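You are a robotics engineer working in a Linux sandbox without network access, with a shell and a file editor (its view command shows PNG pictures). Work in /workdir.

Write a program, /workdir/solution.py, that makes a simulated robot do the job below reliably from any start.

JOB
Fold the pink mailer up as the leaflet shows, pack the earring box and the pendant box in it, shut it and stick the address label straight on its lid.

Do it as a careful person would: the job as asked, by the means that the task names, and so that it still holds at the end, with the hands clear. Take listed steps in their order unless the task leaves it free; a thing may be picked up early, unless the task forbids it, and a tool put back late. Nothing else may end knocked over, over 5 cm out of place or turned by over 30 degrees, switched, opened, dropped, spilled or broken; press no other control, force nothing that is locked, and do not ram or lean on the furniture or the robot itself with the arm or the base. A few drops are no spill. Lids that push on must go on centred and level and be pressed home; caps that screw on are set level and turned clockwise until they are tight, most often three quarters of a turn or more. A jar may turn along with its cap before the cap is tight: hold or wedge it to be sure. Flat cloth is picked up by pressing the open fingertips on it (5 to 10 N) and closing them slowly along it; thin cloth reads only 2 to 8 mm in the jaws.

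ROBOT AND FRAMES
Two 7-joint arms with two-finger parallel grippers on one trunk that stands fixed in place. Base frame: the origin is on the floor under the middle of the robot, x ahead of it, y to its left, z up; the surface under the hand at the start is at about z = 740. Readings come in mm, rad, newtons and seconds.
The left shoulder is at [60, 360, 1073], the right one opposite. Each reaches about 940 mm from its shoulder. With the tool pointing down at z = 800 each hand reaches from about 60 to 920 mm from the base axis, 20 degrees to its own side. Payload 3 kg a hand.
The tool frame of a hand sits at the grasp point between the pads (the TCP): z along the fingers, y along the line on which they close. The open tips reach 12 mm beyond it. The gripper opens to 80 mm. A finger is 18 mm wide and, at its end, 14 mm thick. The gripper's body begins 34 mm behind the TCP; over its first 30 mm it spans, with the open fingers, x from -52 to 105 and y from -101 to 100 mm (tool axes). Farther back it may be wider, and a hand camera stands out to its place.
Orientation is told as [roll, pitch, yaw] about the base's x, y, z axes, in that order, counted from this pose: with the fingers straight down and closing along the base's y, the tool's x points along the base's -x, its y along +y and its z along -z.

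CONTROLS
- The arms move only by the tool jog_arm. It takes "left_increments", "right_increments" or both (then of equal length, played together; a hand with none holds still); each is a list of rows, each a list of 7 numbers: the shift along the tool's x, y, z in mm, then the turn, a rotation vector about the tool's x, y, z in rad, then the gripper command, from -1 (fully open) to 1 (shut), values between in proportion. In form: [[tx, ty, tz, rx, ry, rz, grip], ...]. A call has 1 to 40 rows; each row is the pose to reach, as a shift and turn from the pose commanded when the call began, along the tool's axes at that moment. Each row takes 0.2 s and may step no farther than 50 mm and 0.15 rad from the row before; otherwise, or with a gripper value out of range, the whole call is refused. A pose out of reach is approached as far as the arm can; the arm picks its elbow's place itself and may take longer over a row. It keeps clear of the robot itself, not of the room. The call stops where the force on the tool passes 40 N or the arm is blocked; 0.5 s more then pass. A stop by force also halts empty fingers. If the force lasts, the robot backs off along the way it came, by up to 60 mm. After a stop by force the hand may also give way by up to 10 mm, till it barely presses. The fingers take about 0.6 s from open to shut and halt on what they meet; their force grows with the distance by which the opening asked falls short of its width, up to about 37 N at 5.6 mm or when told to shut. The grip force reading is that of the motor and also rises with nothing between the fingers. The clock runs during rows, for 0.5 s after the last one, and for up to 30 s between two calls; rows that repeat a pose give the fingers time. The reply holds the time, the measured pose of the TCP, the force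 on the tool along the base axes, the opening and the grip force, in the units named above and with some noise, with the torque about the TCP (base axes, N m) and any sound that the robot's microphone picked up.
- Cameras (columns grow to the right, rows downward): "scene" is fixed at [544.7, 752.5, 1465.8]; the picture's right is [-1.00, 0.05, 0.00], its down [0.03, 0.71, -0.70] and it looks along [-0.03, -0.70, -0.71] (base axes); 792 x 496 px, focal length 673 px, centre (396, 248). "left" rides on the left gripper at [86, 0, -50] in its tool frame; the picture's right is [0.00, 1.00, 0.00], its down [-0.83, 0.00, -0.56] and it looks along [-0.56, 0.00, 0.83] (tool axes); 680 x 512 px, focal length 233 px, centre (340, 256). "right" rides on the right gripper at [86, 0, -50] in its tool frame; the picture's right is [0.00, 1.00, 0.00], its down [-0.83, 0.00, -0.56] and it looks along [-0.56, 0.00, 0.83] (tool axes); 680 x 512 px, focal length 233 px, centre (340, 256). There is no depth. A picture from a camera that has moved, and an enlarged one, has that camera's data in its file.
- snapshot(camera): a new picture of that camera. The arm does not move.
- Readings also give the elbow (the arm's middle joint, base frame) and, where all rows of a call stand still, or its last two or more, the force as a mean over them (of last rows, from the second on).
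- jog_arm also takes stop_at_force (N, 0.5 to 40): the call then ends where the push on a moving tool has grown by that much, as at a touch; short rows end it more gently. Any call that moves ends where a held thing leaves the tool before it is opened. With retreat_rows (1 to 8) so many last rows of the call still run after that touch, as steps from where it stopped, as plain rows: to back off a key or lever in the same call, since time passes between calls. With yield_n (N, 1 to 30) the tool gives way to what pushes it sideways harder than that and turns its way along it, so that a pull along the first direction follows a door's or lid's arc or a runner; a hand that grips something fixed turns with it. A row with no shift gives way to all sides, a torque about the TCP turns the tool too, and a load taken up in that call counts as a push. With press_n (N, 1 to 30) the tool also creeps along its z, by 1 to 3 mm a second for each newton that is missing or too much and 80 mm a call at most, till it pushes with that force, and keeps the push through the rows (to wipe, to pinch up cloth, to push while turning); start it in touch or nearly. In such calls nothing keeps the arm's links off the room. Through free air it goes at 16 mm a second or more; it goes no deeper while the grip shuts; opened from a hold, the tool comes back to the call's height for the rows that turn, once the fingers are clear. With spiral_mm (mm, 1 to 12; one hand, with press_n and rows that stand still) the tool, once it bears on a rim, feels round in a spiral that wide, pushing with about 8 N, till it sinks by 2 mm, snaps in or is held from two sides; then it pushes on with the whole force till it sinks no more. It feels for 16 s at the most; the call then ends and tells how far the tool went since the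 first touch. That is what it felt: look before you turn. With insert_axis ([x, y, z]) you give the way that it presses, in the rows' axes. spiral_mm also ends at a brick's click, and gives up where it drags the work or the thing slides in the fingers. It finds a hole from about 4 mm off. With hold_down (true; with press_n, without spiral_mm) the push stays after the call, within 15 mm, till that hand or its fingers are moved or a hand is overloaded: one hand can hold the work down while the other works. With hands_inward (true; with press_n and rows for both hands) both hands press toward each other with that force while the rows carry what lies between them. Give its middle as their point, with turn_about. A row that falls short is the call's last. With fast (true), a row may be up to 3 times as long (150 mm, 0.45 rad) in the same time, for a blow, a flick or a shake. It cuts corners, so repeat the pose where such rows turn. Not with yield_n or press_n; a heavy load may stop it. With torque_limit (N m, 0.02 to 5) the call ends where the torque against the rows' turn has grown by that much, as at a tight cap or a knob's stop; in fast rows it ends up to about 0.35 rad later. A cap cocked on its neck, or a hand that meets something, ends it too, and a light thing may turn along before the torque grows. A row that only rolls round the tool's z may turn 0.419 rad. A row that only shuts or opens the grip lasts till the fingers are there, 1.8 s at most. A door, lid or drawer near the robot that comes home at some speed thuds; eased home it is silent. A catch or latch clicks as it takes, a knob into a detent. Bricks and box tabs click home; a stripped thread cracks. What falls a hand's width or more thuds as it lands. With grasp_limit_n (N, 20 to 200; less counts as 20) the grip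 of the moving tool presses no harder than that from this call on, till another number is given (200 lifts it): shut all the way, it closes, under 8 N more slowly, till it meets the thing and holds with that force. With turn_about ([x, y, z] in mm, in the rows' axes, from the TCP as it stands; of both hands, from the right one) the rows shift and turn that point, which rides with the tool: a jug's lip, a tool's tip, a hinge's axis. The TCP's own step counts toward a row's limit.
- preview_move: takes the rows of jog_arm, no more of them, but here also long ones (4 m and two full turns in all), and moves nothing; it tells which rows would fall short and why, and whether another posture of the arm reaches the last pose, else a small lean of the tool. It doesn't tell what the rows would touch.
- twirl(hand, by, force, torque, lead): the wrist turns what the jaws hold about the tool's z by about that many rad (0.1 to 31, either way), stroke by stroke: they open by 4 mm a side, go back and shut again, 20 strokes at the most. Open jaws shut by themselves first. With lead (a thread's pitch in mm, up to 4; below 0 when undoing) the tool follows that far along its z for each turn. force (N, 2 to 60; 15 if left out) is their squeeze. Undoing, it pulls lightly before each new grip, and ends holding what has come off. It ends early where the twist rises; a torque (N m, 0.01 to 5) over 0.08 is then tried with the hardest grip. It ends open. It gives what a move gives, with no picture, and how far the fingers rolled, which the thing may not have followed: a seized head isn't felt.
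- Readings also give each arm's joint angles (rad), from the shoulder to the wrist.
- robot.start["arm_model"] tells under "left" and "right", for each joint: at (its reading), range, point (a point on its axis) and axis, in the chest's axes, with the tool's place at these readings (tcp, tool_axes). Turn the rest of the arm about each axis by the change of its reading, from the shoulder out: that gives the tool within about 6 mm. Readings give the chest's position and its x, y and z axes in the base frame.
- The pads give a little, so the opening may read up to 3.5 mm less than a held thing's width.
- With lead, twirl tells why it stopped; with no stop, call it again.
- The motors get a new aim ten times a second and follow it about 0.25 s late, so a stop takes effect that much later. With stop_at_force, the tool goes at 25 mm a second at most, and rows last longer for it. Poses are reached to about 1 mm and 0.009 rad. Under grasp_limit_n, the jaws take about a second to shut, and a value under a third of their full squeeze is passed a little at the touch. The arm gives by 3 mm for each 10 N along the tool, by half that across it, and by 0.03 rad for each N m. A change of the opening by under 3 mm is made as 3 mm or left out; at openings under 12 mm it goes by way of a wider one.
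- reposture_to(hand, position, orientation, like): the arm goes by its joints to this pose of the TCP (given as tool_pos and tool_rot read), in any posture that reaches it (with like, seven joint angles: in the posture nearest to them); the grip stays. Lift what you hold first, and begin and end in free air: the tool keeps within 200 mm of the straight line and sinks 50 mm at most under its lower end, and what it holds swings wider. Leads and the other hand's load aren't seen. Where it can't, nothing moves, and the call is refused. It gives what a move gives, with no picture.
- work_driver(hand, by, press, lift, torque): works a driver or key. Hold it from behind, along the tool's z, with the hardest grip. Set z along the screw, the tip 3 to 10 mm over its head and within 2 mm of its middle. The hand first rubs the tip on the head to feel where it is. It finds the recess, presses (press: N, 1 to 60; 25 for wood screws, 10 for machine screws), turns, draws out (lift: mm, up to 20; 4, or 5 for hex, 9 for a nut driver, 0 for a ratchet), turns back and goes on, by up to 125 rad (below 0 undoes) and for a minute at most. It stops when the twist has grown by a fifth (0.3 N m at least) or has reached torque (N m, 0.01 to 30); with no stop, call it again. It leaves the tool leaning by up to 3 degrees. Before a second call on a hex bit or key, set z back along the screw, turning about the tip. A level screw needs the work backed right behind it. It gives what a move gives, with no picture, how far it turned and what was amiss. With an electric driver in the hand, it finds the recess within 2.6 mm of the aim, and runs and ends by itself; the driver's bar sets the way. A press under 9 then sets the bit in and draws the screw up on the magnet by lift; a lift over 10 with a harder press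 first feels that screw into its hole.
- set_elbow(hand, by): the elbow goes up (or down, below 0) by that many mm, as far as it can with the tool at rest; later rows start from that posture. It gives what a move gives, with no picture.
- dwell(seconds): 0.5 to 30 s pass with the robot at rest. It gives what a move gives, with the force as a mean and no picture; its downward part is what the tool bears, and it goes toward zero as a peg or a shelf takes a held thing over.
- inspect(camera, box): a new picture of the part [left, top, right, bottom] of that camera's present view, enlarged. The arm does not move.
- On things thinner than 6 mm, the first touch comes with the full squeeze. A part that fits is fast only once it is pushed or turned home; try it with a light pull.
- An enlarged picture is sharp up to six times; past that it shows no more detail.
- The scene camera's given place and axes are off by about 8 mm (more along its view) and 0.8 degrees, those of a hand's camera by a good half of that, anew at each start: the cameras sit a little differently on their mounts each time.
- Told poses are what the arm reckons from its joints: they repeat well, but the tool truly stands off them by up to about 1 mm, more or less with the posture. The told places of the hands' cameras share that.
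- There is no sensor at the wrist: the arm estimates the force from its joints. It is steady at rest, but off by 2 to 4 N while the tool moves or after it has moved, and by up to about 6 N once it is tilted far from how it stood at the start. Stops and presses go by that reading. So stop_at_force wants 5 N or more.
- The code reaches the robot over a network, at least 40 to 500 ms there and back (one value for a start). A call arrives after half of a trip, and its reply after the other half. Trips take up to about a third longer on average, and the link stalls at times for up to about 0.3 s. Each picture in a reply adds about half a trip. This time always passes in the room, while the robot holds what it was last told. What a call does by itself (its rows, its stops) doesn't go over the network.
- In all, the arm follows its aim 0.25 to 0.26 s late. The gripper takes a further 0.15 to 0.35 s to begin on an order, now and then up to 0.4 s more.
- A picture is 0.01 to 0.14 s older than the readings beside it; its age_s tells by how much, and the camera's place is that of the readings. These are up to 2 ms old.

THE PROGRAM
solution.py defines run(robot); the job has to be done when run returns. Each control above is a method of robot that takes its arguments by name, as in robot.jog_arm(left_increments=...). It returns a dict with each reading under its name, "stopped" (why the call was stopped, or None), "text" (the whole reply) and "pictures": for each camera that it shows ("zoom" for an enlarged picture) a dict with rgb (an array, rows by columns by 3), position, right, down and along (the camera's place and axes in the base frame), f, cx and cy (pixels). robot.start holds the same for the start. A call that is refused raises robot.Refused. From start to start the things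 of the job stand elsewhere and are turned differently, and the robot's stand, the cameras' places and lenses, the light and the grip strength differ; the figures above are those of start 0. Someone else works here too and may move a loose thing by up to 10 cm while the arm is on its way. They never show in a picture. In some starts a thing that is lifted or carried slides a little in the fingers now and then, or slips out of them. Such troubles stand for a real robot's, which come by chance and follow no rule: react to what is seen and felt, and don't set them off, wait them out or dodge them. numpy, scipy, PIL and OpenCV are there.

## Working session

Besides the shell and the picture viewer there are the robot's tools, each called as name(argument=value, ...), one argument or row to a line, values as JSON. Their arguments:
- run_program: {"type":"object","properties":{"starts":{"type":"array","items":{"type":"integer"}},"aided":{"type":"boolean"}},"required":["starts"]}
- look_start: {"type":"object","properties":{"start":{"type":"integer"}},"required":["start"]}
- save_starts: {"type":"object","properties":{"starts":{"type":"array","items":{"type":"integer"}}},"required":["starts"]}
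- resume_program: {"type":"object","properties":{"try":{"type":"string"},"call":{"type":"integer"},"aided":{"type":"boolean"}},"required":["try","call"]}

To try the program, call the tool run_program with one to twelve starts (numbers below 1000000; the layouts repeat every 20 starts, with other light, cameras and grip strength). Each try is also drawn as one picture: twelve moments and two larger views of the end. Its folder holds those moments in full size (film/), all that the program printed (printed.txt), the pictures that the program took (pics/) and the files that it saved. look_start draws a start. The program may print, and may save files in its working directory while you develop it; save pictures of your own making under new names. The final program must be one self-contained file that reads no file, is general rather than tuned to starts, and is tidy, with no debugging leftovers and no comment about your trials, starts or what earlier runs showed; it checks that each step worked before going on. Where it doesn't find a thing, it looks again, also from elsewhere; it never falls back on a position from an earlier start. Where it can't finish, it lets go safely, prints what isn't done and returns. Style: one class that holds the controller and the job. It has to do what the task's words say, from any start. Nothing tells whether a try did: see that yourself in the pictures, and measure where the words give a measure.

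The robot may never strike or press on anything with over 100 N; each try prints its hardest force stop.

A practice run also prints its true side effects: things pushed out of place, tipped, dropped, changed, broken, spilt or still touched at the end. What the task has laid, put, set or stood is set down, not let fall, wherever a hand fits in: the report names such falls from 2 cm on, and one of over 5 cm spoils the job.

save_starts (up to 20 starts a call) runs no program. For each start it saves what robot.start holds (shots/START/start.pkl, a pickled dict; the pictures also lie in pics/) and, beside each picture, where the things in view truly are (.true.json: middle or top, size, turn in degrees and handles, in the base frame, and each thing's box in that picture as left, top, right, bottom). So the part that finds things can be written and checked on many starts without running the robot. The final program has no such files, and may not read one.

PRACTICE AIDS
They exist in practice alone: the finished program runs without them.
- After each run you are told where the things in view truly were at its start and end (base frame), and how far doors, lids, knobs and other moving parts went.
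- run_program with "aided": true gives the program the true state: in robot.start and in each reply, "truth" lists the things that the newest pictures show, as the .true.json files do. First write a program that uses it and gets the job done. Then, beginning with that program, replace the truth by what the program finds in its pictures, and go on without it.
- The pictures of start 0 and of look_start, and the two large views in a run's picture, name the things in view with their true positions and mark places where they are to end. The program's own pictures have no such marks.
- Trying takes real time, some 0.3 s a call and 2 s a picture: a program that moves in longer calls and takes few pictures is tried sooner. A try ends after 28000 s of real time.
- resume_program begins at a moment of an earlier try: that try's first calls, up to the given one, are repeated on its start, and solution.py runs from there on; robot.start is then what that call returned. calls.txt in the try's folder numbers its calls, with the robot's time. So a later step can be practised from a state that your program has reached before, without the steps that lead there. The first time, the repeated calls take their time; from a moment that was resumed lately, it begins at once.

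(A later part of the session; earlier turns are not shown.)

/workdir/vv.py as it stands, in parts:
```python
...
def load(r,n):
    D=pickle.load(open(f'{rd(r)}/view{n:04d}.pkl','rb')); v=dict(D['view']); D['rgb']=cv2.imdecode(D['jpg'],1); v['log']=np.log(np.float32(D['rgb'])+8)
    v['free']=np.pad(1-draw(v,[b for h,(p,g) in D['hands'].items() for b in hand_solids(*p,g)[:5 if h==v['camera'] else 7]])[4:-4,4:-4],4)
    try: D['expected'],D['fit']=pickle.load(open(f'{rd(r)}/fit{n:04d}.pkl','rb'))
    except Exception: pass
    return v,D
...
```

run_program(
  starts=[210,231,252,273,294,315,336,357],
  aided=true,
)

```text
start 210: the program ran to its end; ended at 905 s after 491 calls; force stops 0; side effects: none; picture: runs/086_start210/film.png
truly, at the start (base frame, mm): pink mailer middle [487.0, -14.0, 741.0], turned -85.0 degrees; earring box middle [505.0, 306.0, 760.0], turned -78.0 degrees; pink mailer inside top [491.0, -14.0, 743.0], turned -85.0 degrees; pendant box middle [613.0, 329.0, 760.0], turned -78.0 degrees; address label middle [524.0, -294.0, 815.0], turned -103.0 degrees; order board middle [564.0, 319.0, 745.0], turned -78.0 degrees; label feeder middle [566.0, -303.0, 777.0], turned -103.0 degrees; pink mailer right lid wing middle [663.0, -94.0, 741.0], turned to 0.0 degrees (shut 90.0, open 0.0); pink mailer right back ear middle [579.0, -110.0, 741.0], turned to 0.0 degrees (shut 90.0, open 0.0); pink mailer right inner wall middle [503.0, -194.0, 741.0], turned to 0.0 degrees (shut 90.0, open 0.0); pink mailer right wall top middle [500.0, -161.0, 741.0], turned to 0.0 degrees (shut 90.0, open 0.0); pink mailer right outer wall middle [497.0, -127.0, 741.0], turned to -0.0 degrees (shut 90.0, open 0.0); pink mailer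 lid middle [654.0, 0.0, 741.0], turned to -0.0 degrees (shut 90.0, open 0.0); pink mailer back wall middle [572.0, -7.0, 741.0], turned to -0.0 degrees (shut 90.0, open 0.0); pink mailer left inner wall middle [472.0, 167.0, 741.0], turned to 0.0 degrees (shut 90.0, open 0.0); pink mailer tuck flap middle [733.0, 7.0, 741.0], turned to -0.0 degrees (shut 90.0, open 0.0)
truly, at the end (base frame, mm): address label middle [516.0, 12.0, 802.0], turned -90.0 degrees; label feeder middle [567.0, -303.0, 777.0], turned -103.0 degrees; order board middle [564.0, 319.0, 745.0], turned -78.0 degrees; pink mailer left wall top middle [518.0, 114.0, 802.0], turned to 92.5 degrees (shut 90.0, open 0.0); pink mailer left outer wall middle [518.0, 117.0, 772.0], turned to 89.6 degrees (shut 90.0, open 0.0); pink mailer left lid wing middle [519.0, 105.0, 778.0], turned to 93.3 degrees (shut 90.0, open 0.0); pink mailer left inner wall middle [518.0, 110.0, 772.0], turned to 86.8 degrees (shut 90.0, open 0.0); pink mailer right wall top middle [517.0, -46.0, 803.0], turned to 89.1 degrees (shut 90.0, open 0.0); pink mailer lid middle [518.0, 34.0, 800.0], turned to 91.5 degrees (shut 90.0, open 0.0); pink mailer right outer wall middle [517.0, -50.0, 772.0], turned to 89.5 degrees (shut 90.0, open 0.0); pink mailer right inner wall middle [517.0, -42.0, 773.0], turned to 90.2 degrees (shut 90.0, open 0.0); pink mailer right lid wing middle [518.0, -38.0, 778.0], turned to 91.0 degrees (shut 90.0, open 0.0); pink mailer front wall middle [463.0, 34.0, 772.0], turned to 89.4 degrees (shut 90.0, open 0.0); pink mailer tuck flap middle [466.0, 34.0, 771.0], turned to 88.1 degrees (shut 90.0, open 0.0); pink mailer back wall middle [571.0, 33.0, 772.0], turned to 91.0 degrees (shut 90.0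, open 0.0); black jar lid middle [660.0, 590.0, 747.0], turned 90.0 degrees
truly, parts that move: pink mailer right lid wing turns from 90 (shut) to 0 (open) degrees: 0 at the start, 0 to 154.8 on the way, 91 at the end; pink mailer right back ear turns from 90 (shut) to 0 (open) degrees: 0 at the start, 0 to 146.4 on the way, 89.5 at the end; pink mailer right inner wall turns from 90 (shut) to 0 (open) degrees: 0 at the start, 0 to 99.3 on the way, 90.2 at the end; pink mailer right wall top turns from 90 (shut) to 0 (open) degrees: 0 at the start, -0.2 to 98.9 on the way, 89.1 at the end; pink mailer right outer wall turns from 90 (shut) to 0 (open) degrees: -0 at the start, -0 to 90.4 on the way, 89.5 at the end; pink mailer lid turns from 90 (shut) to 0 (open) degrees: -0 at the start, -1.5 to 91.5 on the way, 91.5 at the end; pink mailer back wall turns from 90 (shut) to 0 (open) degrees: -0 at the start, -0 to 91.3 on the way, 91 at the end; pink mailer left inner wall turns from 90 (shut) to 0 (open) degrees: 0 at the start, 0 to 107.3 on the way, 86.8 at the end
The mailer is folded, packed, shut and labelled.

start 231: the program ran to its end; ended at 902 s after 489 calls; force stops 0; side effects: none; picture: runs/086_start231/film.png
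truly, at the start (base frame, mm): pink mailer middle [511.0, 27.0, 741.0], turned -109.0 degrees; earring box middle [455.0, 313.0, 760.0], turned -75.0 degrees; pink mailer inside top [514.0, 26.0, 743.0], turned -109.0 degrees; pendant box middle [561.0, 342.0, 760.0], turned -75.0 degrees; address label middle [541.0, -343.0, 815.0], turned -75.0 degrees; order board middle [513.0, 329.0, 745.0], turned -75.0 degrees; pink mailer right back ear middle [556.0, -98.0, 741.0], turned to 0.0 degrees (shut 90.0, open 0.0); pink mailer right wall top middle [463.0, -113.0, 741.0], turned to 0.0 degrees (shut 90.0, open 0.0); pink mailer right inner wall middle [452.0, -144.0, 741.0], turned to 0.0 degrees (shut 90.0, open 0.0); pink mailer right outer wall middle [474.0, -81.0, 741.0], turned to -0.0 degrees (shut 90.0, open 0.0); pink mailer left inner wall middle [569.0, 199.0, 741.0], turned to 0.0 degrees (shut 90.0, open 0.0); pink mailer left front ear middle [465.0, 152.0, 741.0], turned to -0.0 degrees (shut 90.0, open 0.0); pink mailer left wall top middle [558.0, 167.0, 741.0], turned to 0.0 degrees (shut 90.0, open 0.0); pink mailer right lid wing middle [639.0, -116.0, 741.0], turned to 0.0 degrees (shut 90.0, open 0.0); pink mailer left outer wall middle [547.0, 135.0, 741.0], turned to -0.0 degrees (shut 90.0, open 0.0); label feeder middle [582.0, -332.0, 777.0], turned -75.0 degrees
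truly, at the end (base frame, mm): address label middle [516.0, 14.0, 802.0], turned -90.0 degrees; label feeder middle [582.0, -332.0, 777.0], turned -75.0 degrees; order board middle [513.0, 329.0, 745.0], turned -75.0 degrees; pink mailer left wall top middle [519.0, 115.0, 803.0], turned to 88.0 degrees (shut 90.0, open 0.0); pink mailer left outer wall middle [519.0, 118.0, 772.0], turned to 89.5 degrees (shut 90.0, open 0.0); pink mailer left inner wall middle [519.0, 111.0, 773.0], turned to 91.3 degrees (shut 90.0, open 0.0); pink mailer left lid wing middle [520.0, 105.0, 778.0], turned to 93.3 degrees (shut 90.0, open 0.0); pink mailer right wall top middle [518.0, -46.0, 803.0], turned to 88.2 degrees (shut 90.0, open 0.0); pink mailer lid middle [519.0, 35.0, 800.0], turned to 91.5 degrees (shut 90.0, open 0.0); pink mailer right outer wall middle [518.0, -49.0, 772.0], turned to 89.5 degrees (shut 90.0, open 0.0); pink mailer right inner wall middle [518.0, -42.0, 773.0], turned to 91.1 degrees (shut 90.0, open 0.0); pink mailer right lid wing middle [519.0, -37.0, 778.0], turned to 90.2 degrees (shut 90.0, open 0.0); pink mailer front wall middle [464.0, 35.0, 772.0], turned to 89.4 degrees (shut 90.0, open 0.0); pink mailer tuck flap middle [467.0, 35.0, 771.0], turned to 88.1 degrees (shut 90.0, open 0.0); pink mailer back wall middle [572.0, 34.0, 772.0], turned to 91.0 degrees (shut 90.0, open 0.0)
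truly, parts that move: pink mailer right back ear turns from 90 (shut) to 0 (open) degrees: 0 at the start, 0 to 146.1 on the way, 89.5 at the end; pink mailer right wall top turns from 90 (shut) to 0 (open) degrees: 0 at the start, -0.2 to 99.3 on the way, 88.2 at the end; pink mailer right inner wall turns from 90 (shut) to 0 (open) degrees: 0 at the start, 0 to 105.7 on the way, 91.1 at the end; pink mailer right outer wall turns from 90 (shut) to 0 (open) degrees: -0 at the start, -0 to 90.4 on the way, 89.5 at the end; pink mailer left inner wall turns from 90 (shut) to 0 (open) degrees: 0 at the start, 0 to 102.9 on the way, 91.3 at the end; pink mailer left front ear turns from 90 (shut) to 0 (open) degrees: -0 at the start, -32.6 to 147.3 on the way, 89.5 at the end; pink mailer left wall top turns from 90 (shut) to 0 (open) degrees: 0 at the start, -0.1 to 97.8 on the way, 88 at the end; pink mailer right lid wing turns from 90 (shut) to 0 (open) degrees: 0 at the start, 0 to 154.4 on the way, 90.2 at the end
The mailer is folded, packed, shut and labelled.

start 252: the program ran to its end; ended at 1125 s after 620 calls; force stops 4, the hardest at 40 N; side effects: none; picture: runs/086_start252/film.png
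truly, at the start (base frame, mm): pink mailer middle [473.0, -28.0, 741.0], turned -69.0 degrees; earring box middle [534.0, 352.0, 760.0], turned -114.0 degrees; pink mailer inside top [477.0, -26.0, 743.0], turned -69.0 degrees; pendant box middle [635.0, 307.0, 760.0], turned -114.0 degrees; address label middle [558.0, -312.0, 815.0], turned -65.0 degrees; label feeder middle [597.0, -294.0, 777.0], turned -65.0 degrees; pink mailer right back ear middle [588.0, -95.0, 741.0], turned to 0.0 degrees (shut 90.0, open 0.0); pink mailer right lid wing middle [663.0, -55.0, 741.0], turned to 0.0 degrees (shut 90.0, open 0.0); pink mailer right inner wall middle [538.0, -197.0, 741.0], turned to 0.0 degrees (shut 90.0, open 0.0); pink mailer right wall top middle [526.0, -166.0, 741.0], turned to 0.0 degrees (shut 90.0, open 0.0); pink mailer right outer wall middle [514.0, -134.0, 741.0], turned to -0.0 degrees (shut 90.0, open 0.0); order board middle [589.0, 327.0, 745.0], turned -114.0 degrees; pink mailer lid middle [629.0, 32.0, 741.0], turned to -0.0 degrees (shut 90.0, open 0.0); pink mailer back wall middle [552.0, 3.0, 741.0], turned to -0.0 degrees (shut 90.0, open 0.0); pink mailer tuck flap middle [703.0, 61.0, 741.0], turned to -0.0 degrees (shut 90.0, open 0.0); pink mailer right front ear middle [433.0, -155.0, 741.0], turned to -0.0 degrees (shut 90.0, open 0.0)
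truly, at the end (base frame, mm): address label middle [558.0, -312.0, 815.0], turned -65.0 degrees; label feeder middle [597.0, -294.0, 777.0], turned -65.0 degrees; order board middle [589.0, 327.0, 745.0], turned -114.0 degrees; pink mailer left wall top middle [520.0, 117.0, 803.0], turned to 86.9 degrees (shut 90.0, open 0.0); pink mailer left outer wall middle [520.0, 121.0, 772.0], turned to 89.6 degrees (shut 90.0, open 0.0); pink mailer left inner wall middle [521.0, 114.0, 773.0], turned to 92.4 degrees (shut 90.0, open 0.0); pink mailer right wall top middle [521.0, -43.0, 803.0], turned to 88.4 degrees (shut 90.0, open 0.0); pink mailer lid middle [521.0, 37.0, 800.0], turned to 91.5 degrees (shut 90.0, open 0.0); pink mailer right outer wall middle [521.0, -46.0, 772.0], turned to 89.5 degrees (shut 90.0, open 0.0); pink mailer right inner wall middle [521.0, -39.0, 773.0], turned to 91.0 degrees (shut 90.0, open 0.0); pink mailer right lid wing middle [522.0, -34.0, 778.0], turned to 91.4 degrees (shut 90.0, open 0.0); pink mailer front wall middle [467.0, 37.0, 772.0], turned to 89.4 degrees (shut 90.0, open 0.0); pink mailer back wall middle [574.0, 37.0, 772.0], turned to 91.0 degrees (shut 90.0, open 0.0)
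truly, parts that move: pink mailer right back ear turns from 90 (shut) to 0 (open) degrees: 0 at the start, 0 to 144 on the way, 89.5 at the end; pink mailer right lid wing turns from 90 (shut) to 0 (open) degrees: 0 at the start, 0 to 155.9 on the way, 91.4 at the end; pink mailer right inner wall turns from 90 (shut) to 0 (open) degrees: 0 at the start, -0.1 to 106.8 on the way, 91 at the end; pink mailer right wall top turns from 90 (shut) to 0 (open) degrees: 0 at the start, -0.2 to 99.4 on the way, 88.4 at the end; pink mailer right outer wall turns from 90 (shut) to 0 (open) degrees: -0 at the start, -0 to 90.4 on the way, 89.5 at the end; pink mailer lid turns from 90 (shut) to 0 (open) degrees: -0 at the start, -1.9 to 91.5 on the way, 91.5 at the end; pink mailer back wall turns from 90 (shut) to 0 (open) degrees: -0 at the start, -0 to 91.3 on the way, 91 at the end; pink mailer tuck flap turns from 90 (shut) to 0 (open) degrees: -0 at the start, -0 to 114.5 on the way, 88.1 at the end
Could not stick the label on: the label is not found
Could not stick the label on: the label is not found
Could not stick the label on: the label is not found
Could not stick the label on: the label is not found
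Not done: stick the label on; press the label down

start 273: the program ran to its end; ended at 1000 s after 497 calls; force stops 0; side effects: none; picture: runs/086_start273/film.png
truly, at the start (base frame, mm): pink mailer middle [505.0, 15.0, 741.0], turned -96.0 degrees; earring box middle [524.0, 349.0, 760.0], turned -100.0 degrees; pink mailer inside top [509.0, 15.0, 743.0], turned -96.0 degrees; pendant box middle [633.0, 329.0, 760.0], turned -100.0 degrees; address label middle [504.0, -332.0, 815.0], turned -61.0 degrees; pink mailer left inner wall middle [523.0, 195.0, 741.0], turned to 0.0 degrees (shut 90.0, open 0.0); pink mailer left wall top middle [520.0, 162.0, 741.0], turned to 0.0 degrees (shut 90.0, open 0.0); pink mailer right wall top middle [491.0, -132.0, 741.0], turned to 0.0 degrees (shut 90.0, open 0.0); pink mailer right outer wall middle [494.0, -98.0, 741.0], turned to -0.0 degrees (shut 90.0, open 0.0); pink mailer right inner wall middle [488.0, -165.0, 741.0], turned to 0.0 degrees (shut 90.0, open 0.0); pink mailer left outer wall middle [516.0, 129.0, 741.0], turned to -0.0 degrees (shut 90.0, open 0.0); pink mailer left front ear middle [433.0, 126.0, 741.0], turned to -0.0 degrees (shut 90.0, open 0.0); pink mailer right back ear middle [578.0, -96.0, 741.0], turned to 0.0 degrees (shut 90.0, open 0.0); pink mailer right front ear middle [412.0, -80.0, 741.0], turned to -0.0 degrees (shut 90.0, open 0.0); label feeder middle [541.0, -311.0, 777.0], turned -61.0 degrees; order board middle [583.0, 338.0, 745.0], turned -100.0 degrees
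truly, at the end (base frame, mm): address label middle [515.0, 14.0, 802.0], turned -90.0 degrees; label feeder middle [541.0, -311.0, 777.0], turned -61.0 degrees; order board middle [583.0, 338.0, 745.0], turned -100.0 degrees; pink mailer left wall top middle [516.0, 116.0, 802.0], turned to 91.9 degrees (shut 90.0, open 0.0); pink mailer left outer wall middle [516.0, 119.0, 772.0], turned to 89.6 degrees (shut 90.0, open 0.0); pink mailer left inner wall middle [516.0, 112.0, 772.0], turned to 87.4 degrees (shut 90.0, open 0.0); pink mailer right wall top middle [517.0, -45.0, 803.0], turned to 88.3 degrees (shut 90.0, open 0.0); pink mailer lid middle [517.0, 36.0, 800.0], turned to 91.5 degrees (shut 90.0, open 0.0); pink mailer right outer wall middle [517.0, -48.0, 772.0], turned to 89.5 degrees (shut 90.0, open 0.0); pink mailer right inner wall middle [517.0, -41.0, 773.0], turned to 91.1 degrees (shut 90.0, open 0.0); pink mailer right lid wing middle [518.0, -36.0, 778.0], turned to 92.0 degrees (shut 90.0, open 0.0); pink mailer front wall middle [462.0, 35.0, 772.0], turned to 89.4 degrees (shut 90.0, open 0.0); pink mailer tuck flap middle [465.0, 35.0, 771.0], turned to 88.1 degrees (shut 90.0, open 0.0); pink mailer back wall middle [570.0, 36.0, 772.0], turned to 91.0 degrees (shut 90.0, open 0.0)
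truly, parts that move: pink mailer left inner wall turns from 90 (shut) to 0 (open) degrees: 0 at the start, 0 to 107.9 on the way, 87.4 at the end; pink mailer left wall top turns from 90 (shut) to 0 (open) degrees: 0 at the start, -0.1 to 97.7 on the way, 91.9 at the end; pink mailer right wall top turns from 90 (shut) to 0 (open) degrees: 0 at the start, -0.2 to 97.6 on the way, 88.3 at the end; pink mailer right outer wall turns from 90 (shut) to 0 (open) degrees: -0 at the start, -0 to 90.5 on the way, 89.5 at the end; pink mailer right inner wall turns from 90 (shut) to 0 (open) degrees: 0 at the start, -0.1 to 107.4 on the way, 91.1 at the end; pink mailer left outer wall turns from 90 (shut) to 0 (open) degrees: -0 at the start, -0 to 90.4 on the way, 89.6 at the end; pink mailer left front ear turns from 90 (shut) to 0 (open) degrees: -0 at the start, -27.9 to 148.6 on the way, 89.5 at the end; pink mailer right back ear turns from 90 (shut) to 0 (open) degrees: 0 at the start, 0 to 144.7 on the way, 89.5 at the end
The mailer is folded, packed, shut and labelled.

start 294: the program ran to its end; ended at 954 s after 511 calls; force stops 0; side effects: none; picture: runs/086_start294/film.png
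truly, at the start (base frame, mm): pink mailer middle [511.0, -32.0, 741.0], turned -104.0 degrees; earring box middle [495.0, 351.0, 760.0], turned -103.0 degrees; pink mailer inside top [515.0, -33.0, 743.0], turned -104.0 degrees; pendant box middle [602.0, 326.0, 760.0], turned -103.0 degrees; address label middle [538.0, -306.0, 815.0], turned -99.0 degrees; label feeder middle [581.0, -313.0, 777.0], turned -99.0 degrees; pink mailer right back ear middle [567.0, -153.0, 741.0], turned to 0.0 degrees (shut 90.0, open 0.0); pink mailer right wall top middle [475.0, -176.0, 741.0], turned to 0.0 degrees (shut 90.0, open 0.0); pink mailer right inner wall middle [467.0, -208.0, 741.0], turned to 0.0 degrees (shut 90.0, open 0.0); pink mailer right outer wall middle [483.0, -143.0, 741.0], turned to -0.0 degrees (shut 90.0, open 0.0); pink mailer right lid wing middle [651.0, -164.0, 741.0], turned to 0.0 degrees (shut 90.0, open 0.0); pink mailer right front ear middle [405.0, -113.0, 741.0], turned to -0.0 degrees (shut 90.0, open 0.0); pink mailer back wall middle [593.0, -52.0, 741.0], turned to -0.0 degrees (shut 90.0, open 0.0); pink mailer lid middle [673.0, -72.0, 741.0], turned to -0.0 degrees (shut 90.0, open 0.0); order board middle [553.0, 337.0, 745.0], turned -103.0 degrees; pink mailer left inner wall middle [555.0, 144.0, 741.0], turned to 0.0 degrees (shut 90.0, open 0.0)
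truly, at the end (base frame, mm): address label middle [517.0, 12.0, 802.0], turned -89.0 degrees; label feeder middle [581.0, -313.0, 777.0], turned -100.0 degrees; order board middle [553.0, 337.0, 745.0], turned -103.0 degrees; pink mailer left wall top middle [520.0, 114.0, 802.0], turned to 90.5 degrees (shut 90.0, open 0.0); pink mailer left outer wall middle [520.0, 117.0, 772.0], turned to 89.5 degrees (shut 90.0, open 0.0); pink mailer left inner wall middle [520.0, 110.0, 772.0], turned to 88.8 degrees (shut 90.0, open 0.0); pink mailer right wall top middle [519.0, -47.0, 803.0], turned to 89.1 degrees (shut 90.0, open 0.0); pink mailer lid middle [520.0, 33.0, 800.0], turned to 91.5 degrees (shut 90.0, open 0.0); pink mailer right outer wall middle [519.0, -50.0, 772.0], turned to 89.5 degrees (shut 90.0, open 0.0); pink mailer right inner wall middle [519.0, -43.0, 773.0], turned to 90.2 degrees (shut 90.0, open 0.0); pink mailer right lid wing middle [521.0, -38.0, 778.0], turned to 91.6 degrees (shut 90.0, open 0.0); pink mailer front wall middle [465.0, 33.0, 772.0], turned to 89.4 degrees (shut 90.0, open 0.0); pink mailer tuck flap middle [468.0, 33.0, 771.0], turned to 88.1 degrees (shut 90.0, open 0.0); pink mailer back wall middle [573.0, 33.0, 772.0], turned to 91.0 degrees (shut 90.0, open 0.0); black jar lid middle [660.0, 590.0, 747.0], turned 90.0 degrees
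truly, parts that move: pink mailer right back ear turns from 90 (shut) to 0 (open) degrees: 0 at the start, 0 to 144.4 on the way, 89.5 at the end; pink mailer right wall top turns from 90 (shut) to 0 (open) degrees: 0 at the start, -0.2 to 95.8 on the way, 89.1 at the end; pink mailer right inner wall turns from 90 (shut) to 0 (open) degrees: 0 at the start, 0 to 101.1 on the way, 90.2 at the end; pink mailer right outer wall turns from 90 (shut) to 0 (open) degrees: -0 at the start, -0 to 90.4 on the way, 89.5 at the end; pink mailer right lid wing turns from 90 (shut) to 0 (open) degrees: 0 at the start, 0 to 155.9 on the way, 91.6 at the end; pink mailer right front ear turns from 90 (shut) to 0 (open) degrees: -0 at the start, -31.2 to 148 on the way, 89.5 at the end; pink mailer back wall turns from 90 (shut) to 0 (open) degrees: -0 at the start, -0 to 91.3 on the way, 91 at the end; pink mailer lid turns from 90 (shut) to 0 (open) degrees: -0 at the start, -1.8 to 91.5 on the way, 91.5 at the end
The mailer is folded, packed, shut and labelled.

start 315: the program ran to its end; ended at 1065 s after 490 calls; force stops 1, the hardest at 40 N; side effects: none; picture: runs/086_start315/film.png
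truly, at the start (base frame, mm): pink mailer middle [510.0, -29.0, 741.0], turned -100.0 degrees; earring box middle [483.0, 326.0, 760.0], turned -99.0 degrees; pink mailer inside top [514.0, -30.0, 743.0], turned -100.0 degrees; pendant box middle [591.0, 309.0, 760.0], turned -99.0 degrees; address label middle [560.0, -311.0, 815.0], turned -105.0 degrees; label feeder middle [601.0, -322.0, 777.0], turned -105.0 degrees; pink mailer right back ear middle [574.0, -146.0, 741.0], turned to 0.0 degrees (shut 90.0, open 0.0); pink mailer right inner wall middle [478.0, -208.0, 741.0], turned to 0.0 degrees (shut 90.0, open 0.0); pink mailer right wall top middle [484.0, -175.0, 741.0], turned to 0.0 degrees (shut 90.0, open 0.0); pink mailer right lid wing middle [659.0, -151.0, 741.0], turned to 0.0 degrees (shut 90.0, open 0.0); pink mailer right outer wall middle [490.0, -142.0, 741.0], turned to -0.0 degrees (shut 90.0, open 0.0); order board middle [542.0, 316.0, 745.0], turned -99.0 degrees; pink mailer back wall middle [593.0, -44.0, 741.0], turned to -0.0 degrees (shut 90.0, open 0.0); pink mailer lid middle [675.0, -58.0, 741.0], turned to -0.0 degrees (shut 90.0, open 0.0); pink mailer right front ear middle [410.0, -117.0, 741.0], turned to -0.0 degrees (shut 90.0, open 0.0); pink mailer left inner wall middle [541.0, 149.0, 741.0], turned to 0.0 degrees (shut 90.0, open 0.0)
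truly, at the end (base frame, mm): address label middle [521.0, 11.0, 802.0], turned -90.0 degrees; label feeder middle [601.0, -322.0, 777.0], turned -105.0 degrees; order board middle [542.0, 316.0, 745.0], turned -99.0 degrees; pink mailer left wall top middle [524.0, 113.0, 802.0], turned to 92.9 degrees (shut 90.0, open 0.0); pink mailer left outer wall middle [524.0, 116.0, 772.0], turned to 89.6 degrees (shut 90.0, open 0.0); pink mailer left inner wall middle [524.0, 109.0, 772.0], turned to 86.5 degrees (shut 90.0, open 0.0); pink mailer right wall top middle [522.0, -48.0, 803.0], turned to 88.8 degrees (shut 90.0, open 0.0); pink mailer lid middle [524.0, 32.0, 800.0], turned to 91.5 degrees (shut 90.0, open 0.0); pink mailer right outer wall middle [522.0, -51.0, 772.0], turned to 89.5 degrees (shut 90.0, open 0.0); pink mailer right inner wall middle [522.0, -44.0, 773.0], turned to 90.5 degrees (shut 90.0, open 0.0); pink mailer right lid wing middle [523.0, -39.0, 778.0], turned to 91.2 degrees (shut 90.0, open 0.0); pink mailer front wall middle [469.0, 33.0, 772.0], turned to 89.4 degrees (shut 90.0, open 0.0); pink mailer tuck flap middle [472.0, 33.0, 771.0], turned to 88.1 degrees (shut 90.0, open 0.0); pink mailer back wall middle [576.0, 32.0, 772.0], turned to 91.0 degrees (shut 90.0, open 0.0)
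truly, parts that move: pink mailer right back ear turns from 90 (shut) to 0 (open) degrees: 0 at the start, 0 to 146 on the way, 89.5 at the end; pink mailer right inner wall turns from 90 (shut) to 0 (open) degrees: 0 at the start, 0 to 110 on the way, 90.5 at the end; pink mailer right wall top turns from 90 (shut) to 0 (open) degrees: 0 at the start, -0.2 to 99.1 on the way, 88.8 at the end; pink mailer right lid wing turns from 90 (shut) to 0 (open) degrees: 0 at the start, 0 to 155 on the way, 91.2 at the end; pink mailer right outer wall turns from 90 (shut) to 0 (open) degrees: -0 at the start, -0 to 90.5 on the way, 89.5 at the end; pink mailer back wall turns from 90 (shut) to 0 (open) degrees: -0 at the start, -0 to 91.3 on the way, 91 at the end; pink mailer lid turns from 90 (shut) to 0 (open) degrees: -0 at the start, -1.4 to 91.5 on the way, 91.5 at the end; pink mailer right front ear turns from 90 (shut) to 0 (open) degrees: -0 at the start, -28.9 to 146.1 on the way, 89.5 at the end
The mailer is folded, packed, shut and labelled.

start 336: the program ran to its end; ended at 1146 s after 576 calls; force stops 0; side effects: none; picture: runs/086_start336/film.png
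truly, at the start (base frame, mm): pink mailer middle [473.0, -6.0, 741.0], turned -65.0 degrees; earring box middle [489.0, 330.0, 760.0], turned -86.0 degrees; pink mailer inside top [476.0, -4.0, 743.0], turned -65.0 degrees; pendant box middle [599.0, 338.0, 760.0], turned -86.0 degrees; address label middle [543.0, -299.0, 815.0], turned -102.0 degrees; pink mailer right inner wall middle [548.0, -171.0, 741.0], turned to 0.0 degrees (shut 90.0, open 0.0); order board middle [549.0, 334.0, 745.0], turned -86.0 degrees; pink mailer right wall top middle [535.0, -140.0, 741.0], turned to 0.0 degrees (shut 90.0, open 0.0); label feeder middle [585.0, -308.0, 777.0], turned -102.0 degrees; pink mailer left lid wing middle [585.0, 150.0, 741.0], turned to 0.0 degrees (shut 90.0, open 0.0); pink mailer right outer wall middle [520.0, -110.0, 741.0], turned to -0.0 degrees (shut 90.0, open 0.0); pink mailer right back ear middle [591.0, -65.0, 741.0], turned to 0.0 degrees (shut 90.0, open 0.0); pink mailer left back ear middle [505.0, 123.0, 741.0], turned to 0.0 degrees (shut 90.0, open 0.0); pink mailer right front ear middle [441.0, -135.0, 741.0], turned to -0.0 degrees (shut 90.0, open 0.0); pink mailer left inner wall middle [397.0, 158.0, 741.0], turned to 0.0 degrees (shut 90.0, open 0.0); pink mailer left wall top middle [411.0, 128.0, 741.0], turned to 0.0 degrees (shut 90.0, open 0.0)
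truly, at the end (base frame, mm): address label middle [519.0, 5.0, 802.0], turned -89.0 degrees; label feeder middle [585.0, -308.0, 777.0], turned -102.0 degrees; order board middle [549.0, 334.0, 745.0], turned -86.0 degrees; pink mailer left wall top middle [520.0, 107.0, 802.0], turned to 90.5 degrees (shut 90.0, open 0.0); pink mailer left outer wall middle [520.0, 110.0, 772.0], turned to 89.5 degrees (shut 90.0, open 0.0); pink mailer left lid wing middle [521.0, 98.0, 778.0], turned to 91.5 degrees (shut 90.0, open 0.0); pink mailer left inner wall middle [520.0, 103.0, 772.0], turned to 88.8 degrees (shut 90.0, open 0.0); pink mailer right wall top middle [523.0, -53.0, 803.0], turned to 89.6 degrees (shut 90.0, open 0.0); pink mailer right outer wall middle [523.0, -57.0, 772.0], turned to 89.5 degrees (shut 90.0, open 0.0); pink mailer right inner wall middle [523.0, -50.0, 773.0], turned to 89.7 degrees (shut 90.0, open 0.0); pink mailer right lid wing middle [524.0, -45.0, 778.0], turned to 90.7 degrees (shut 90.0, open 0.0); pink mailer lid middle [522.0, 27.0, 800.0], turned to 91.5 degrees (shut 90.0, open 0.0); pink mailer front wall middle [467.0, 26.0, 772.0], turned to 89.4 degrees (shut 90.0, open 0.0); pink mailer tuck flap middle [470.0, 26.0, 771.0], turned to 88.1 degrees (shut 90.0, open 0.0); pink mailer back wall middle [575.0, 28.0, 772.0], turned to 91.0 degrees (shut 90.0, open 0.0)
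truly, parts that move: pink mailer right inner wall turns from 90 (shut) to 0 (open) degrees: 0 at the start, 0 to 100.8 on the way, 89.7 at the end; pink mailer right wall top turns from 90 (shut) to 0 (open) degrees: 0 at the start, -0.1 to 98.8 on the way, 89.6 at the end; pink mailer left lid wing turns from 90 (shut) to 0 (open) degrees: 0 at the start, -0.5 to 156.2 on the way, 91.5 at the end; pink mailer right outer wall turns from 90 (shut) to 0 (open) degrees: -0 at the start, -0 to 90.4 on the way, 89.5 at the end; pink mailer right back ear turns from 90 (shut) to 0 (open) degrees: 0 at the start, 0 to 146 on the way, 89.5 at the end; pink mailer left back ear turns from 90 (shut) to 0 (open) degrees: 0 at the start, 0 to 148.6 on the way, 89.5 at the end; pink mailer right front ear turns from 90 (shut) to 0 (open) degrees: -0 at the start, -28.2 to 147.4 on the way, 89.5 at the end; pink mailer left inner wall turns from 90 (shut) to 0 (open) degrees: 0 at the start, 0 to 99.1 on the way, 88.8 at the end
Could not fold the front wall up: the front wall stands at 7 degrees
Could not fold the left back ear in: the left back ear stands at 4 degrees
The mailer is folded, packed, shut and labelled.

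start 357: the program ran to its end; ended at 999 s after 490 calls; force stops 0; side effects: none; picture: runs/086_start357/film.png
truly, at the start (base frame, mm): pink mailer middle [478.0, -8.0, 741.0], turned -93.0 degrees; earring box middle [499.0, 317.0, 760.0], turned -87.0 degrees; pink mailer inside top [482.0, -8.0, 743.0], turned -93.0 degrees; pendant box middle [609.0, 323.0, 760.0], turned -87.0 degrees; address label middle [530.0, -325.0, 815.0], turned -87.0 degrees; label feeder middle [573.0, -323.0, 777.0], turned -87.0 degrees; order board middle [559.0, 320.0, 745.0], turned -87.0 degrees; pink mailer right back ear middle [557.0, -115.0, 741.0], turned to 0.0 degrees (shut 90.0, open 0.0); pink mailer right lid wing middle [642.0, -110.0, 741.0], turned to 0.0 degrees (shut 90.0, open 0.0); pink mailer right inner wall middle [470.0, -189.0, 741.0], turned to 0.0 degrees (shut 90.0, open 0.0); pink mailer right wall top middle [472.0, -156.0, 741.0], turned to 0.0 degrees (shut 90.0, open 0.0); pink mailer right outer wall middle [473.0, -122.0, 741.0], turned to -0.0 degrees (shut 90.0, open 0.0); pink mailer left inner wall middle [486.0, 173.0, 741.0], turned to 0.0 degrees (shut 90.0, open 0.0); pink mailer left wall top middle [485.0, 140.0, 741.0], turned to 0.0 degrees (shut 90.0, open 0.0); pink mailer lid middle [645.0, -15.0, 741.0], turned to -0.0 degrees (shut 90.0, open 0.0); pink mailer back wall middle [563.0, -12.0, 741.0], turned to -0.0 degrees (shut 90.0, open 0.0)
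truly, at the end (base frame, mm): address label middle [519.0, 11.0, 802.0], turned -90.0 degrees; label feeder middle [573.0, -323.0, 777.0], turned -88.0 degrees; order board middle [559.0, 320.0, 745.0], turned -87.0 degrees; pink mailer left wall top middle [521.0, 112.0, 802.0], turned to 92.1 degrees (shut 90.0, open 0.0); pink mailer left outer wall middle [521.0, 116.0, 772.0], turned to 89.6 degrees (shut 90.0, open 0.0); pink mailer left lid wing middle [522.0, 104.0, 778.0], turned to 91.4 degrees (shut 90.0, open 0.0); pink mailer left inner wall middle [521.0, 108.0, 772.0], turned to 87.2 degrees (shut 90.0, open 0.0); pink mailer right wall top middle [521.0, -48.0, 803.0], turned to 88.1 degrees (shut 90.0, open 0.0); pink mailer lid middle [521.0, 32.0, 800.0], turned to 91.5 degrees (shut 90.0, open 0.0); pink mailer right outer wall middle [521.0, -51.0, 772.0], turned to 89.5 degrees (shut 90.0, open 0.0); pink mailer right inner wall middle [521.0, -44.0, 773.0], turned to 91.2 degrees (shut 90.0, open 0.0); pink mailer right lid wing middle [522.0, -39.0, 778.0], turned to 92.9 degrees (shut 90.0, open 0.0); pink mailer front wall middle [466.0, 32.0, 772.0], turned to 89.4 degrees (shut 90.0, open 0.0); pink mailer tuck flap middle [469.0, 32.0, 771.0], turned to 88.1 degrees (shut 90.0, open 0.0); pink mailer back wall middle [574.0, 32.0, 772.0], turned to 91.0 degrees (shut 90.0, open 0.0); black jar lid middle [660.0, 590.0, 747.0], turned 90.0 degrees
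truly, parts that move: pink mailer right back ear turns from 90 (shut) to 0 (open) degrees: 0 at the start, 0 to 144.2 on the way, 89.5 at the end; pink mailer right lid wing turns from 90 (shut) to 0 (open) degrees: 0 at the start, 0 to 157.5 on the way, 92.9 at the end; pink mailer right inner wall turns from 90 (shut) to 0 (open) degrees: 0 at the start, 0 to 108.4 on the way, 91.2 at the end; pink mailer right wall top turns from 90 (shut) to 0 (open) degrees: 0 at the start, -0.1 to 96.8 on the way, 88.1 at the end; pink mailer right outer wall turns from 90 (shut) to 0 (open) degrees: -0 at the start, -0 to 90.4 on the way, 89.5 at the end; pink mailer left inner wall turns from 90 (shut) to 0 (open) degrees: 0 at the start, 0 to 110.5 on the way, 87.2 at the end; pink mailer left wall top turns from 90 (shut) to 0 (open) degrees: 0 at the start, -0.2 to 98.8 on the way, 92.1 at the end; pink mailer lid turns from 90 (shut) to 0 (open) degrees: -0 at the start, -2.1 to 91.5 on the way, 91.5 at the end
The mailer is folded, packed, shut and labelled.
```

```bash
cd /workdir && ./lv 86_252 'STOP|HEARD|F#.*label|RECOVER' 200 | head -30; ./lv 86_315 'STOP|HEARD' 200; echo; sed -n '/=== 2/,/=== 3/p' runs/086_start336/log.txt | sed -e 's/  */ /g' -e 's/\[ /[/g' | cut -c1-170 | head -24; for s in 210 231 273 294 315 336 357; do ./lv 86_$s 'SLIP|pack:1191' 120; done
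```

```text
 STOP 288 jog_arm stopped in row 4 (right hand): the held thing left the tool; the commanded pose is now the measured one | follow:1406,squeeze_wall:1046,lock_right_wall:1149,attempt:617
 STOP 294 jog_arm stopped in row 1 (right hand): the force on the tool passed its limit at 40 N (the readings are from after the stop); the commanded pose is now the measured one | follow:1406,grip:74
 STOP 296 jog_arm stopped in row 4 (right hand): the force on the tool passed its limit at 40 N (the readings are from after the stop); the commanded pose is now the measured one | follow:1406,go:740,
 STOP 297 jog_arm stopped in row 2 (right hand): the force on the tool passed its limit at 40 N (the readings are from after the stop); the commanded pose is now the measured one | follow:1406,go:740,
 STOP 298 jog_arm stopped in row 4 (right hand): the force on the tool passed its limit at 40 N (the readings are from after the stop); the commanded pose is now the measured one | follow:1406,go:740,
 F#459 close_in:881,peel_label:1289,stick_label:1314 label [557.5 -312.8 -66.5 75. 0. ] err [-0.5 -0.8 -1.5]
 F#462 close_in:889,peel_label:1289,stick_label:1314 label None err None
 F#466 close_in:881,peel_label:1289,stick_label:1314 label [558.8 -312. -65.8 75. 0. ] err [0.8 -0. -0.8]
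 F#469 close_in:889,peel_label:1289,stick_label:1314 label None err None
 F#473 close_in:881,peel_label:1289,stick_label:1314 label [555.4 -311.2 -65.7 75. 0. ] err [-2.6 0.8 -0.7]
 F#476 close_in:889,peel_label:1289,stick_label:1314 label None err None
RECOVER 477
 F#501 close_in:881,peel_label:1289,stick_label:1314 label [557.3 -312.1 -67. 75. 0. ] err [-0.7 -0.1 -2. ]
 F#504 close_in:889,peel_label:1289,stick_label:1314 label None err None
 F#508 close_in:881,peel_label:1289,stick_label:1314 label [558.8 -312.1 -65.8 75. 0. ] err [0.8 -0.1 -0.8]
 F#511 close_in:889,peel_label:1289,stick_label:1314 label None err None
 F#515 close_in:881,peel_label:1289,stick_label:1314 label [555.3 -311.5 -65.7 75. 0. ] err [-2.7 0.5 -0.7]
 F#518 close_in:889,peel_label:1289,stick_label:1314 label None err None
RECOVER 519
 F#543 close_in:881,peel_label:1289,stick_label:1314 label [557.5 -312.6 -66.7 75. 0. ] err [-0.5 -0.6 -1.7]
 F#546 close_in:889,peel_label:1289,stick_label:1314 label None err None
 F#550 close_in:881,peel_label:1289,stick_label:1314 label [558.8 -312.3 -65.8 75. 0. ] err [0.8 -0.3 -0.8]
 F#553 close_in:889,peel_label:1289,stick_label:1314 label None err None
 F#557 close_in:881,peel_label:1289,stick_label:1314 label [555.3 -311.3 -65.8 75. 0. ] err [-2.7 0.7 -0.8]
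 F#560 close_in:889,peel_label:1289,stick_label:1314 label None err None
RECOVER 561
 F#585 close_in:881,peel_label:1289,stick_label:1314 label [557.4 -312.3 -67. 75. 0. ] err [-0.6 -0.3 -2. ]
 F#588 close_in:889,peel_label:1289,stick_label:1314 label None err None
 F#592 close_in:881,peel_label:1289,stick_label:1314 label [559. -312.4 -65.7 75. 0. ] err [1. -0.4 -0.7]
 F#595 close_in:889,peel_label:1289,stick_label:1314 label None err None
 STOP 277 jog_arm stopped in row 9 (right hand): the held thing left the tool; the commanded pose is now the measured one | follow:1406,roll_wall:1021,lock_right_wall:1147,attempt:617
 STOP 287 jog_arm stopped in row 2 (right hand): the force on the tool passed its limit at 40 N (the readings are from after the stop); the commanded pose is now the measured one | follow:1406,go:740,

=== 2 fold the front wall up #43 t=75
 m#44 fold_front_wall:940 l[-130. -70. 120.] e[0.2 -0. -0.4] a0.4 F[-1 -1 0] g0.0 oF[1 -1 -2] q4:0.23 
 m#45 fold_front_wall:941 r[85. 26. 130.] e[0.8 0.1 0.5] a0.3 F[-1 -1 -2] g80.0 oF[0 -1 0] q4:0.60 
 L#47 fold_front_wall:942 r sh0.86 (428.7,-2.5,-84.2)±0.1 err[-0.3 -0.5 -0.2] tilt0
 m#48 hold_down:777,fold_front_wall:943 r[85. 26. 8.2] e[0.1 -0.1 -0.1] a0.1 F[0 -2 -1] g80.0 oF[0 -1 0] q4:0.74 
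 m#49 hold_down:778,fold_front_wall:943 r[85. 26. -3.3] e[-0.2 0.9 7.6] a0.3 F[4 -9 19] g80.0 oF[0 -1 0] q4:0.74 
 m#50 lift_edge:931,fold_front_wall:945 l[-63. -133.9 3.4] e[-0.3 -0.2 0.2] a0.3 F[0 -2 1] g0.0 oF[3 -9 19] q4:0.41 
 m#51 lift_edge:932,fold_front_wall:945 l[-63. -133.9 -10.1] e[0.1 -0.2 -0.1] a0.3 F[0 -1 0] g0.0 oF[4 -8 18] q4:0.45 
 m#52 feel_edge:922,lift_edge:934,fold_front_wall:945 l[-63. -126.9 -10.1] e[0. -0.8 0.4] a0.3 F[0 0 -1] g0.0 oF[3 -8 18] q4:0.46 
 m#54 lift_edge:935,fold_front_wall:945 l[-63. -21.1 22. ] e[-0. -0.3 -0.3] a0.2 F[0 -2 1] g0.0 oF[2 -6 18] q4:0.54 
 m#56 fold_front_wall:947 l[-63. -89.1 46.6] e[-0.4 -0.1 0.1] a0.3 F[0 -1 0] g0.0 oF[2 -5 17] q4:0.39 
 m#57 fold_front_wall:948 l[-63. -89.1 54.6] e[-0.4 -0.8 -0.1] a0.4 F[-1 -2 -3] g0.0 oF[2 -5 17] q4:0.37 
 m#58 fold_front_wall:948 l[-63. -89.1 130. ] e[-0.5 0.5 -0.6] a0.2 F[0 -1 0] g0.0 oF[2 -6 18] q4:0.31 
 m#59 fold_front_wall:949 r[85. 26. 4.7] e[-0.5 0.2 0.2] a0.1 F[0 -1 0] g80.0 oF[0 -1 0] q4:0.74 
 m#60 fold_front_wall:949 r[85. 26. 130.] e[0.1 -0. 0.4] a0.2 F[-2 -2 -3] g80.0 oF[0 0 0] q4:0.70 
 L#62 fold_front_wall:950 l sh0.92 (429.0,-1.3,-84.4)±0.2 err[-1. 0.7 0.6] tilt0 fw*=7±3/0 lfe*=-8±3/0 rfe*=-15±12/0
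PRINT Could not fold the front wall up: the front wall stands at 7 degrees
RECOVER 62
 m#66 let_go:643,recover:625,recover:1392 l[-62. -89. 129.3] e[0.6 -0.2 0.2] a0.0 F[-1 0 -1] g26.0 oF[-2 -2 -3] q4:0.31 
 m#67 let_go:645,recover:625,recover:1392 l[-62. -90.7 144.2] e[-0.1 -0.8 0.6] a0.0 F[1 -1 1] g26.0 oF[-2 -2 -3] q4:0.31 
 m#68 let_go:646,recover:625,recover:1392 l[-62. -96.7 193.8] e[0.4 -0.7 0.7] a0.1 F[1 0 -1] g26.0 oF[-2 -2 -3] q4:0.32 
 m#69 let_go:643,recover:625,recover:1392 r[86.1 26.1 130.1] e[0. -0. 0.1] a0.0 F[-2 -2 -3] g80.0 oF[1 0 -1] q4:0.70 
 m#70 let_go:645,recover:625,recover:1392 r[86.1 28.2 145. ] e[-0. 0.2 0. ] a0.0 F[-1 -3 -2] g80.0 oF[1 -1 0] q4:0.71 
 m#71 let_go:646,recover:625,recover:1392 r[86. 35.2 194.5] e[0.4 0. 0. ] a0.0 F[0 -1 -1] g80.0 oF[0 0 0] q4:0.75 
 F#323 pack:1191 pendant box [495.8 3.4 -90. 93.1 0.3] err [1.8 -1.6 0. ]
 F#354 pack:1191 earring box [499.5 53.2 -89.6 89.5 2.4] err [5.5 -0.8 0.4]
 SLIP 454 {'x': 0.9, 'y': 6.5, 'z': 0.0, 'yaw': -0.2, 'base': -1.7}
 F#321 pack:1191 pendant box [495.7 5.1 -90.4 91.7 0.8] err [-0.3 -0.9 -0.4]
 F#352 pack:1191 earring box [495.3 53.7 -89.6 92.7 -0.4] err [-0.7 -1.3 0.4]
 SLIP 452 {'x': 1.2, 'y': 5.0, 'z': 0.0, 'yaw': 0.8, 'base': -1.1}
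 F#325 pack:1191 pendant box [499.7 6.7 -89.7 91.8 1.1] err [2.7 0.7 -0.7]
 F#358 pack:1191 earring box [495.9 54.3 -89.4 93.1 0.3] err [0.9 -0.7 0.6]
 SLIP 460 {'x': 0.2, 'y': 2.3, 'z': 0.0, 'yaw': -1.2, 'base': -1.5}
 F#337 pack:1191 pendant box [499.2 4.9 -90.5 92.1 2. ] err [3.2 -0.1 -0.5]
 F#371 pack:1191 earring box [493.4 53. -89.6 92.6 -1.4] err [-0.6 -2. 0.4]
 SLIP 474 {'x': 0.6, 'y': 6.7, 'z': 0.0, 'yaw': -0.9, 'base': -0.8}
 F#322 pack:1191 pendant box [494.4 3.3 -89.8 92.5 -0.6] err [-0.6 -1.7 0.2]
 F#353 pack:1191 earring box [500.5 53.1 -89.7 89. 3.1] err [5.5 0.1 0.3]
 SLIP 453 {'x': 2.1, 'y': 2.5, 'z': 0.0, 'yaw': 1.1, 'base': -2.2}
 F#405 pack:1191 pendant box [494.7 2.5 -89.2 94.2 -0.6] err [-1.3 -1.5 0.8]
 F#438 pack:1191 earring box [492.8 49.9 -88.9 92.5 -0.7] err [-1.2 0.9 0.1]
 SLIP 539 {'x': -0.0, 'y': 0.4, 'z': 0.0, 'yaw': 1.4, 'base': -1.8}
 F#322 pack:1191 pendant box [493.5 2.3 -90. 94.6 0.4] err [0.5 -0.7 -0. ]
 F#353 pack:1191 earring box [497.1 51.5 -89.6 90.2 2.9] err [4.1 -0.5 0.4]
 SLIP 453 {'x': 0.2, 'y': 8.9, 'z': 0.0, 'yaw': 0.3, 'base': 0.5}
```

```bash
cd /workdir && cat vv.py | head -60; cat k; cat > /tmp/k.py <<'E'
import pickle,cv2,numpy as np
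ims=[]
for r,n in (('086_start252',462),('086_start252',459),('086_start336',47),('086_start336',62)):
    d=pickle.load(open(f'runs/{r}/view{n:04d}.pkl','rb')); ims.append(cv2.imdecode(d['jpg'],1)[:,:,::-1])
cv2.imwrite('tmp/a.png',np.vstack([np.hstack(ims[:2]),np.hstack(ims[2:])]))
E
python3 /tmp/k.py
```

```text
# offline view tools: v,D=load('61_0',57)
import pickle,glob,sys
exec(''.join(open(f).read() for f in sorted(glob.glob('/workdir/src/[a-d]_*.py'))))
np.set_printoptions(suppress=True,precision=1,linewidth=200)
def rd(r): a,b=r.split('_'); return f'/workdir/runs/{int(a):03d}_start{b}'
def load(r,n):
    D=pickle.load(open(f'{rd(r)}/view{n:04d}.pkl','rb')); v=dict(D['view']); D['rgb']=cv2.imdecode(D['jpg'],1); v['log']=np.log(np.float32(D['rgb'])+8)
    v['free']=np.pad(1-draw(v,[b for h,(p,g) in D['hands'].items() for b in hand_solids(*p,g)[:5 if h==v['camera'] else 7]])[4:-4,4:-4],4)
    try: D['expected'],D['fit']=pickle.load(open(f'{rd(r)}/fit{n:04d}.pkl','rb'))
    except Exception: pass
    return v,D
def true(D,base=None):
    st=dict(base or D['fit'][0]); T=D['truth']
    for k in MAILER['panels']:
        if 'pink mailer '+k in T: st[k]=T['pink mailer '+k]['now']
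    return st
def over(v,D,states,thing=MAILER,scale=2,crop=None,gamma=.7):
    im=(255*(D['rgb'][...,::-1]/255.)**gamma).astype(np.uint8); im[v['free']<.5]=im[v['free']<.5]*.75
    im=cv2.resize(im,None,fx=scale,fy=scale,interpolation=cv2.INTER_CUBIC)
    for st,c in zip(states,((0,255,0),(255,80,0),(0,255,255))):
        for k,p,n in contour(v,thing,st): cv2.circle(im,tuple(np.int32((project(v,p)+.5)*scale-.5)),1,c,-1)
    if crop: im=im[crop[1]*scale:crop[3]*scale,crop[0]*scale:crop[2]*scale]
    return im
def save(ims,cols=2,f='/workdir/tmp/o.png'):
    h=max(i.shape[0] for i in ims); w=max(i.shape[1] for i in ims); ims=[np.pad(i,((0,h-i.shape[0]),(0,w-i.shape[1]),(0,0))) for i in ims]
    while len(ims)%cols: ims.append(ims[0]*0)
    cv2.imwrite(f,np.vstack([np.hstack(ims[i:i+cols]) for i in range(0,len(ims),cols)]))

def remeasure(r,n,mailer=None):
    v,D=load(r,n); j=Job.__new__(Job); j.mailer=mailer or D['mailer']; st,d,sh=j.measure([v],D['expected']); T=D['truth']; t=T.get('pink mailer')
    ab=lambda k:''.join(w[0] for w in k.split()); tr=lambda k:('%.0f'%T['pink mailer '+k]['now'] if 'pink mailer '+k in T else '?')
    print(r,n,D['where'][:28],f"sh{sh:.2f} ±{max(d['x'],d['y']):.1f}",t and vec(st['x'],st['y'],st['yaw'])-(*t['centre'][:2],t['yaw']),*[f"{ab(k)}{'*' if k in D['expected'] else ''}={st[k]:.0f}±{d.get(k,0):.1f}/{tr(k)}" for k in MAILER['panels'] if k in st and (k in D['expected'] or tr(k)!='?' and abs(st[k]-float(tr(k)))>3)])
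    return v,D,st
#!/bin/bash
cd /workdir; PYTHONPATH=/workdir:$PYTHONPATH python3 /tmp/k.py
```

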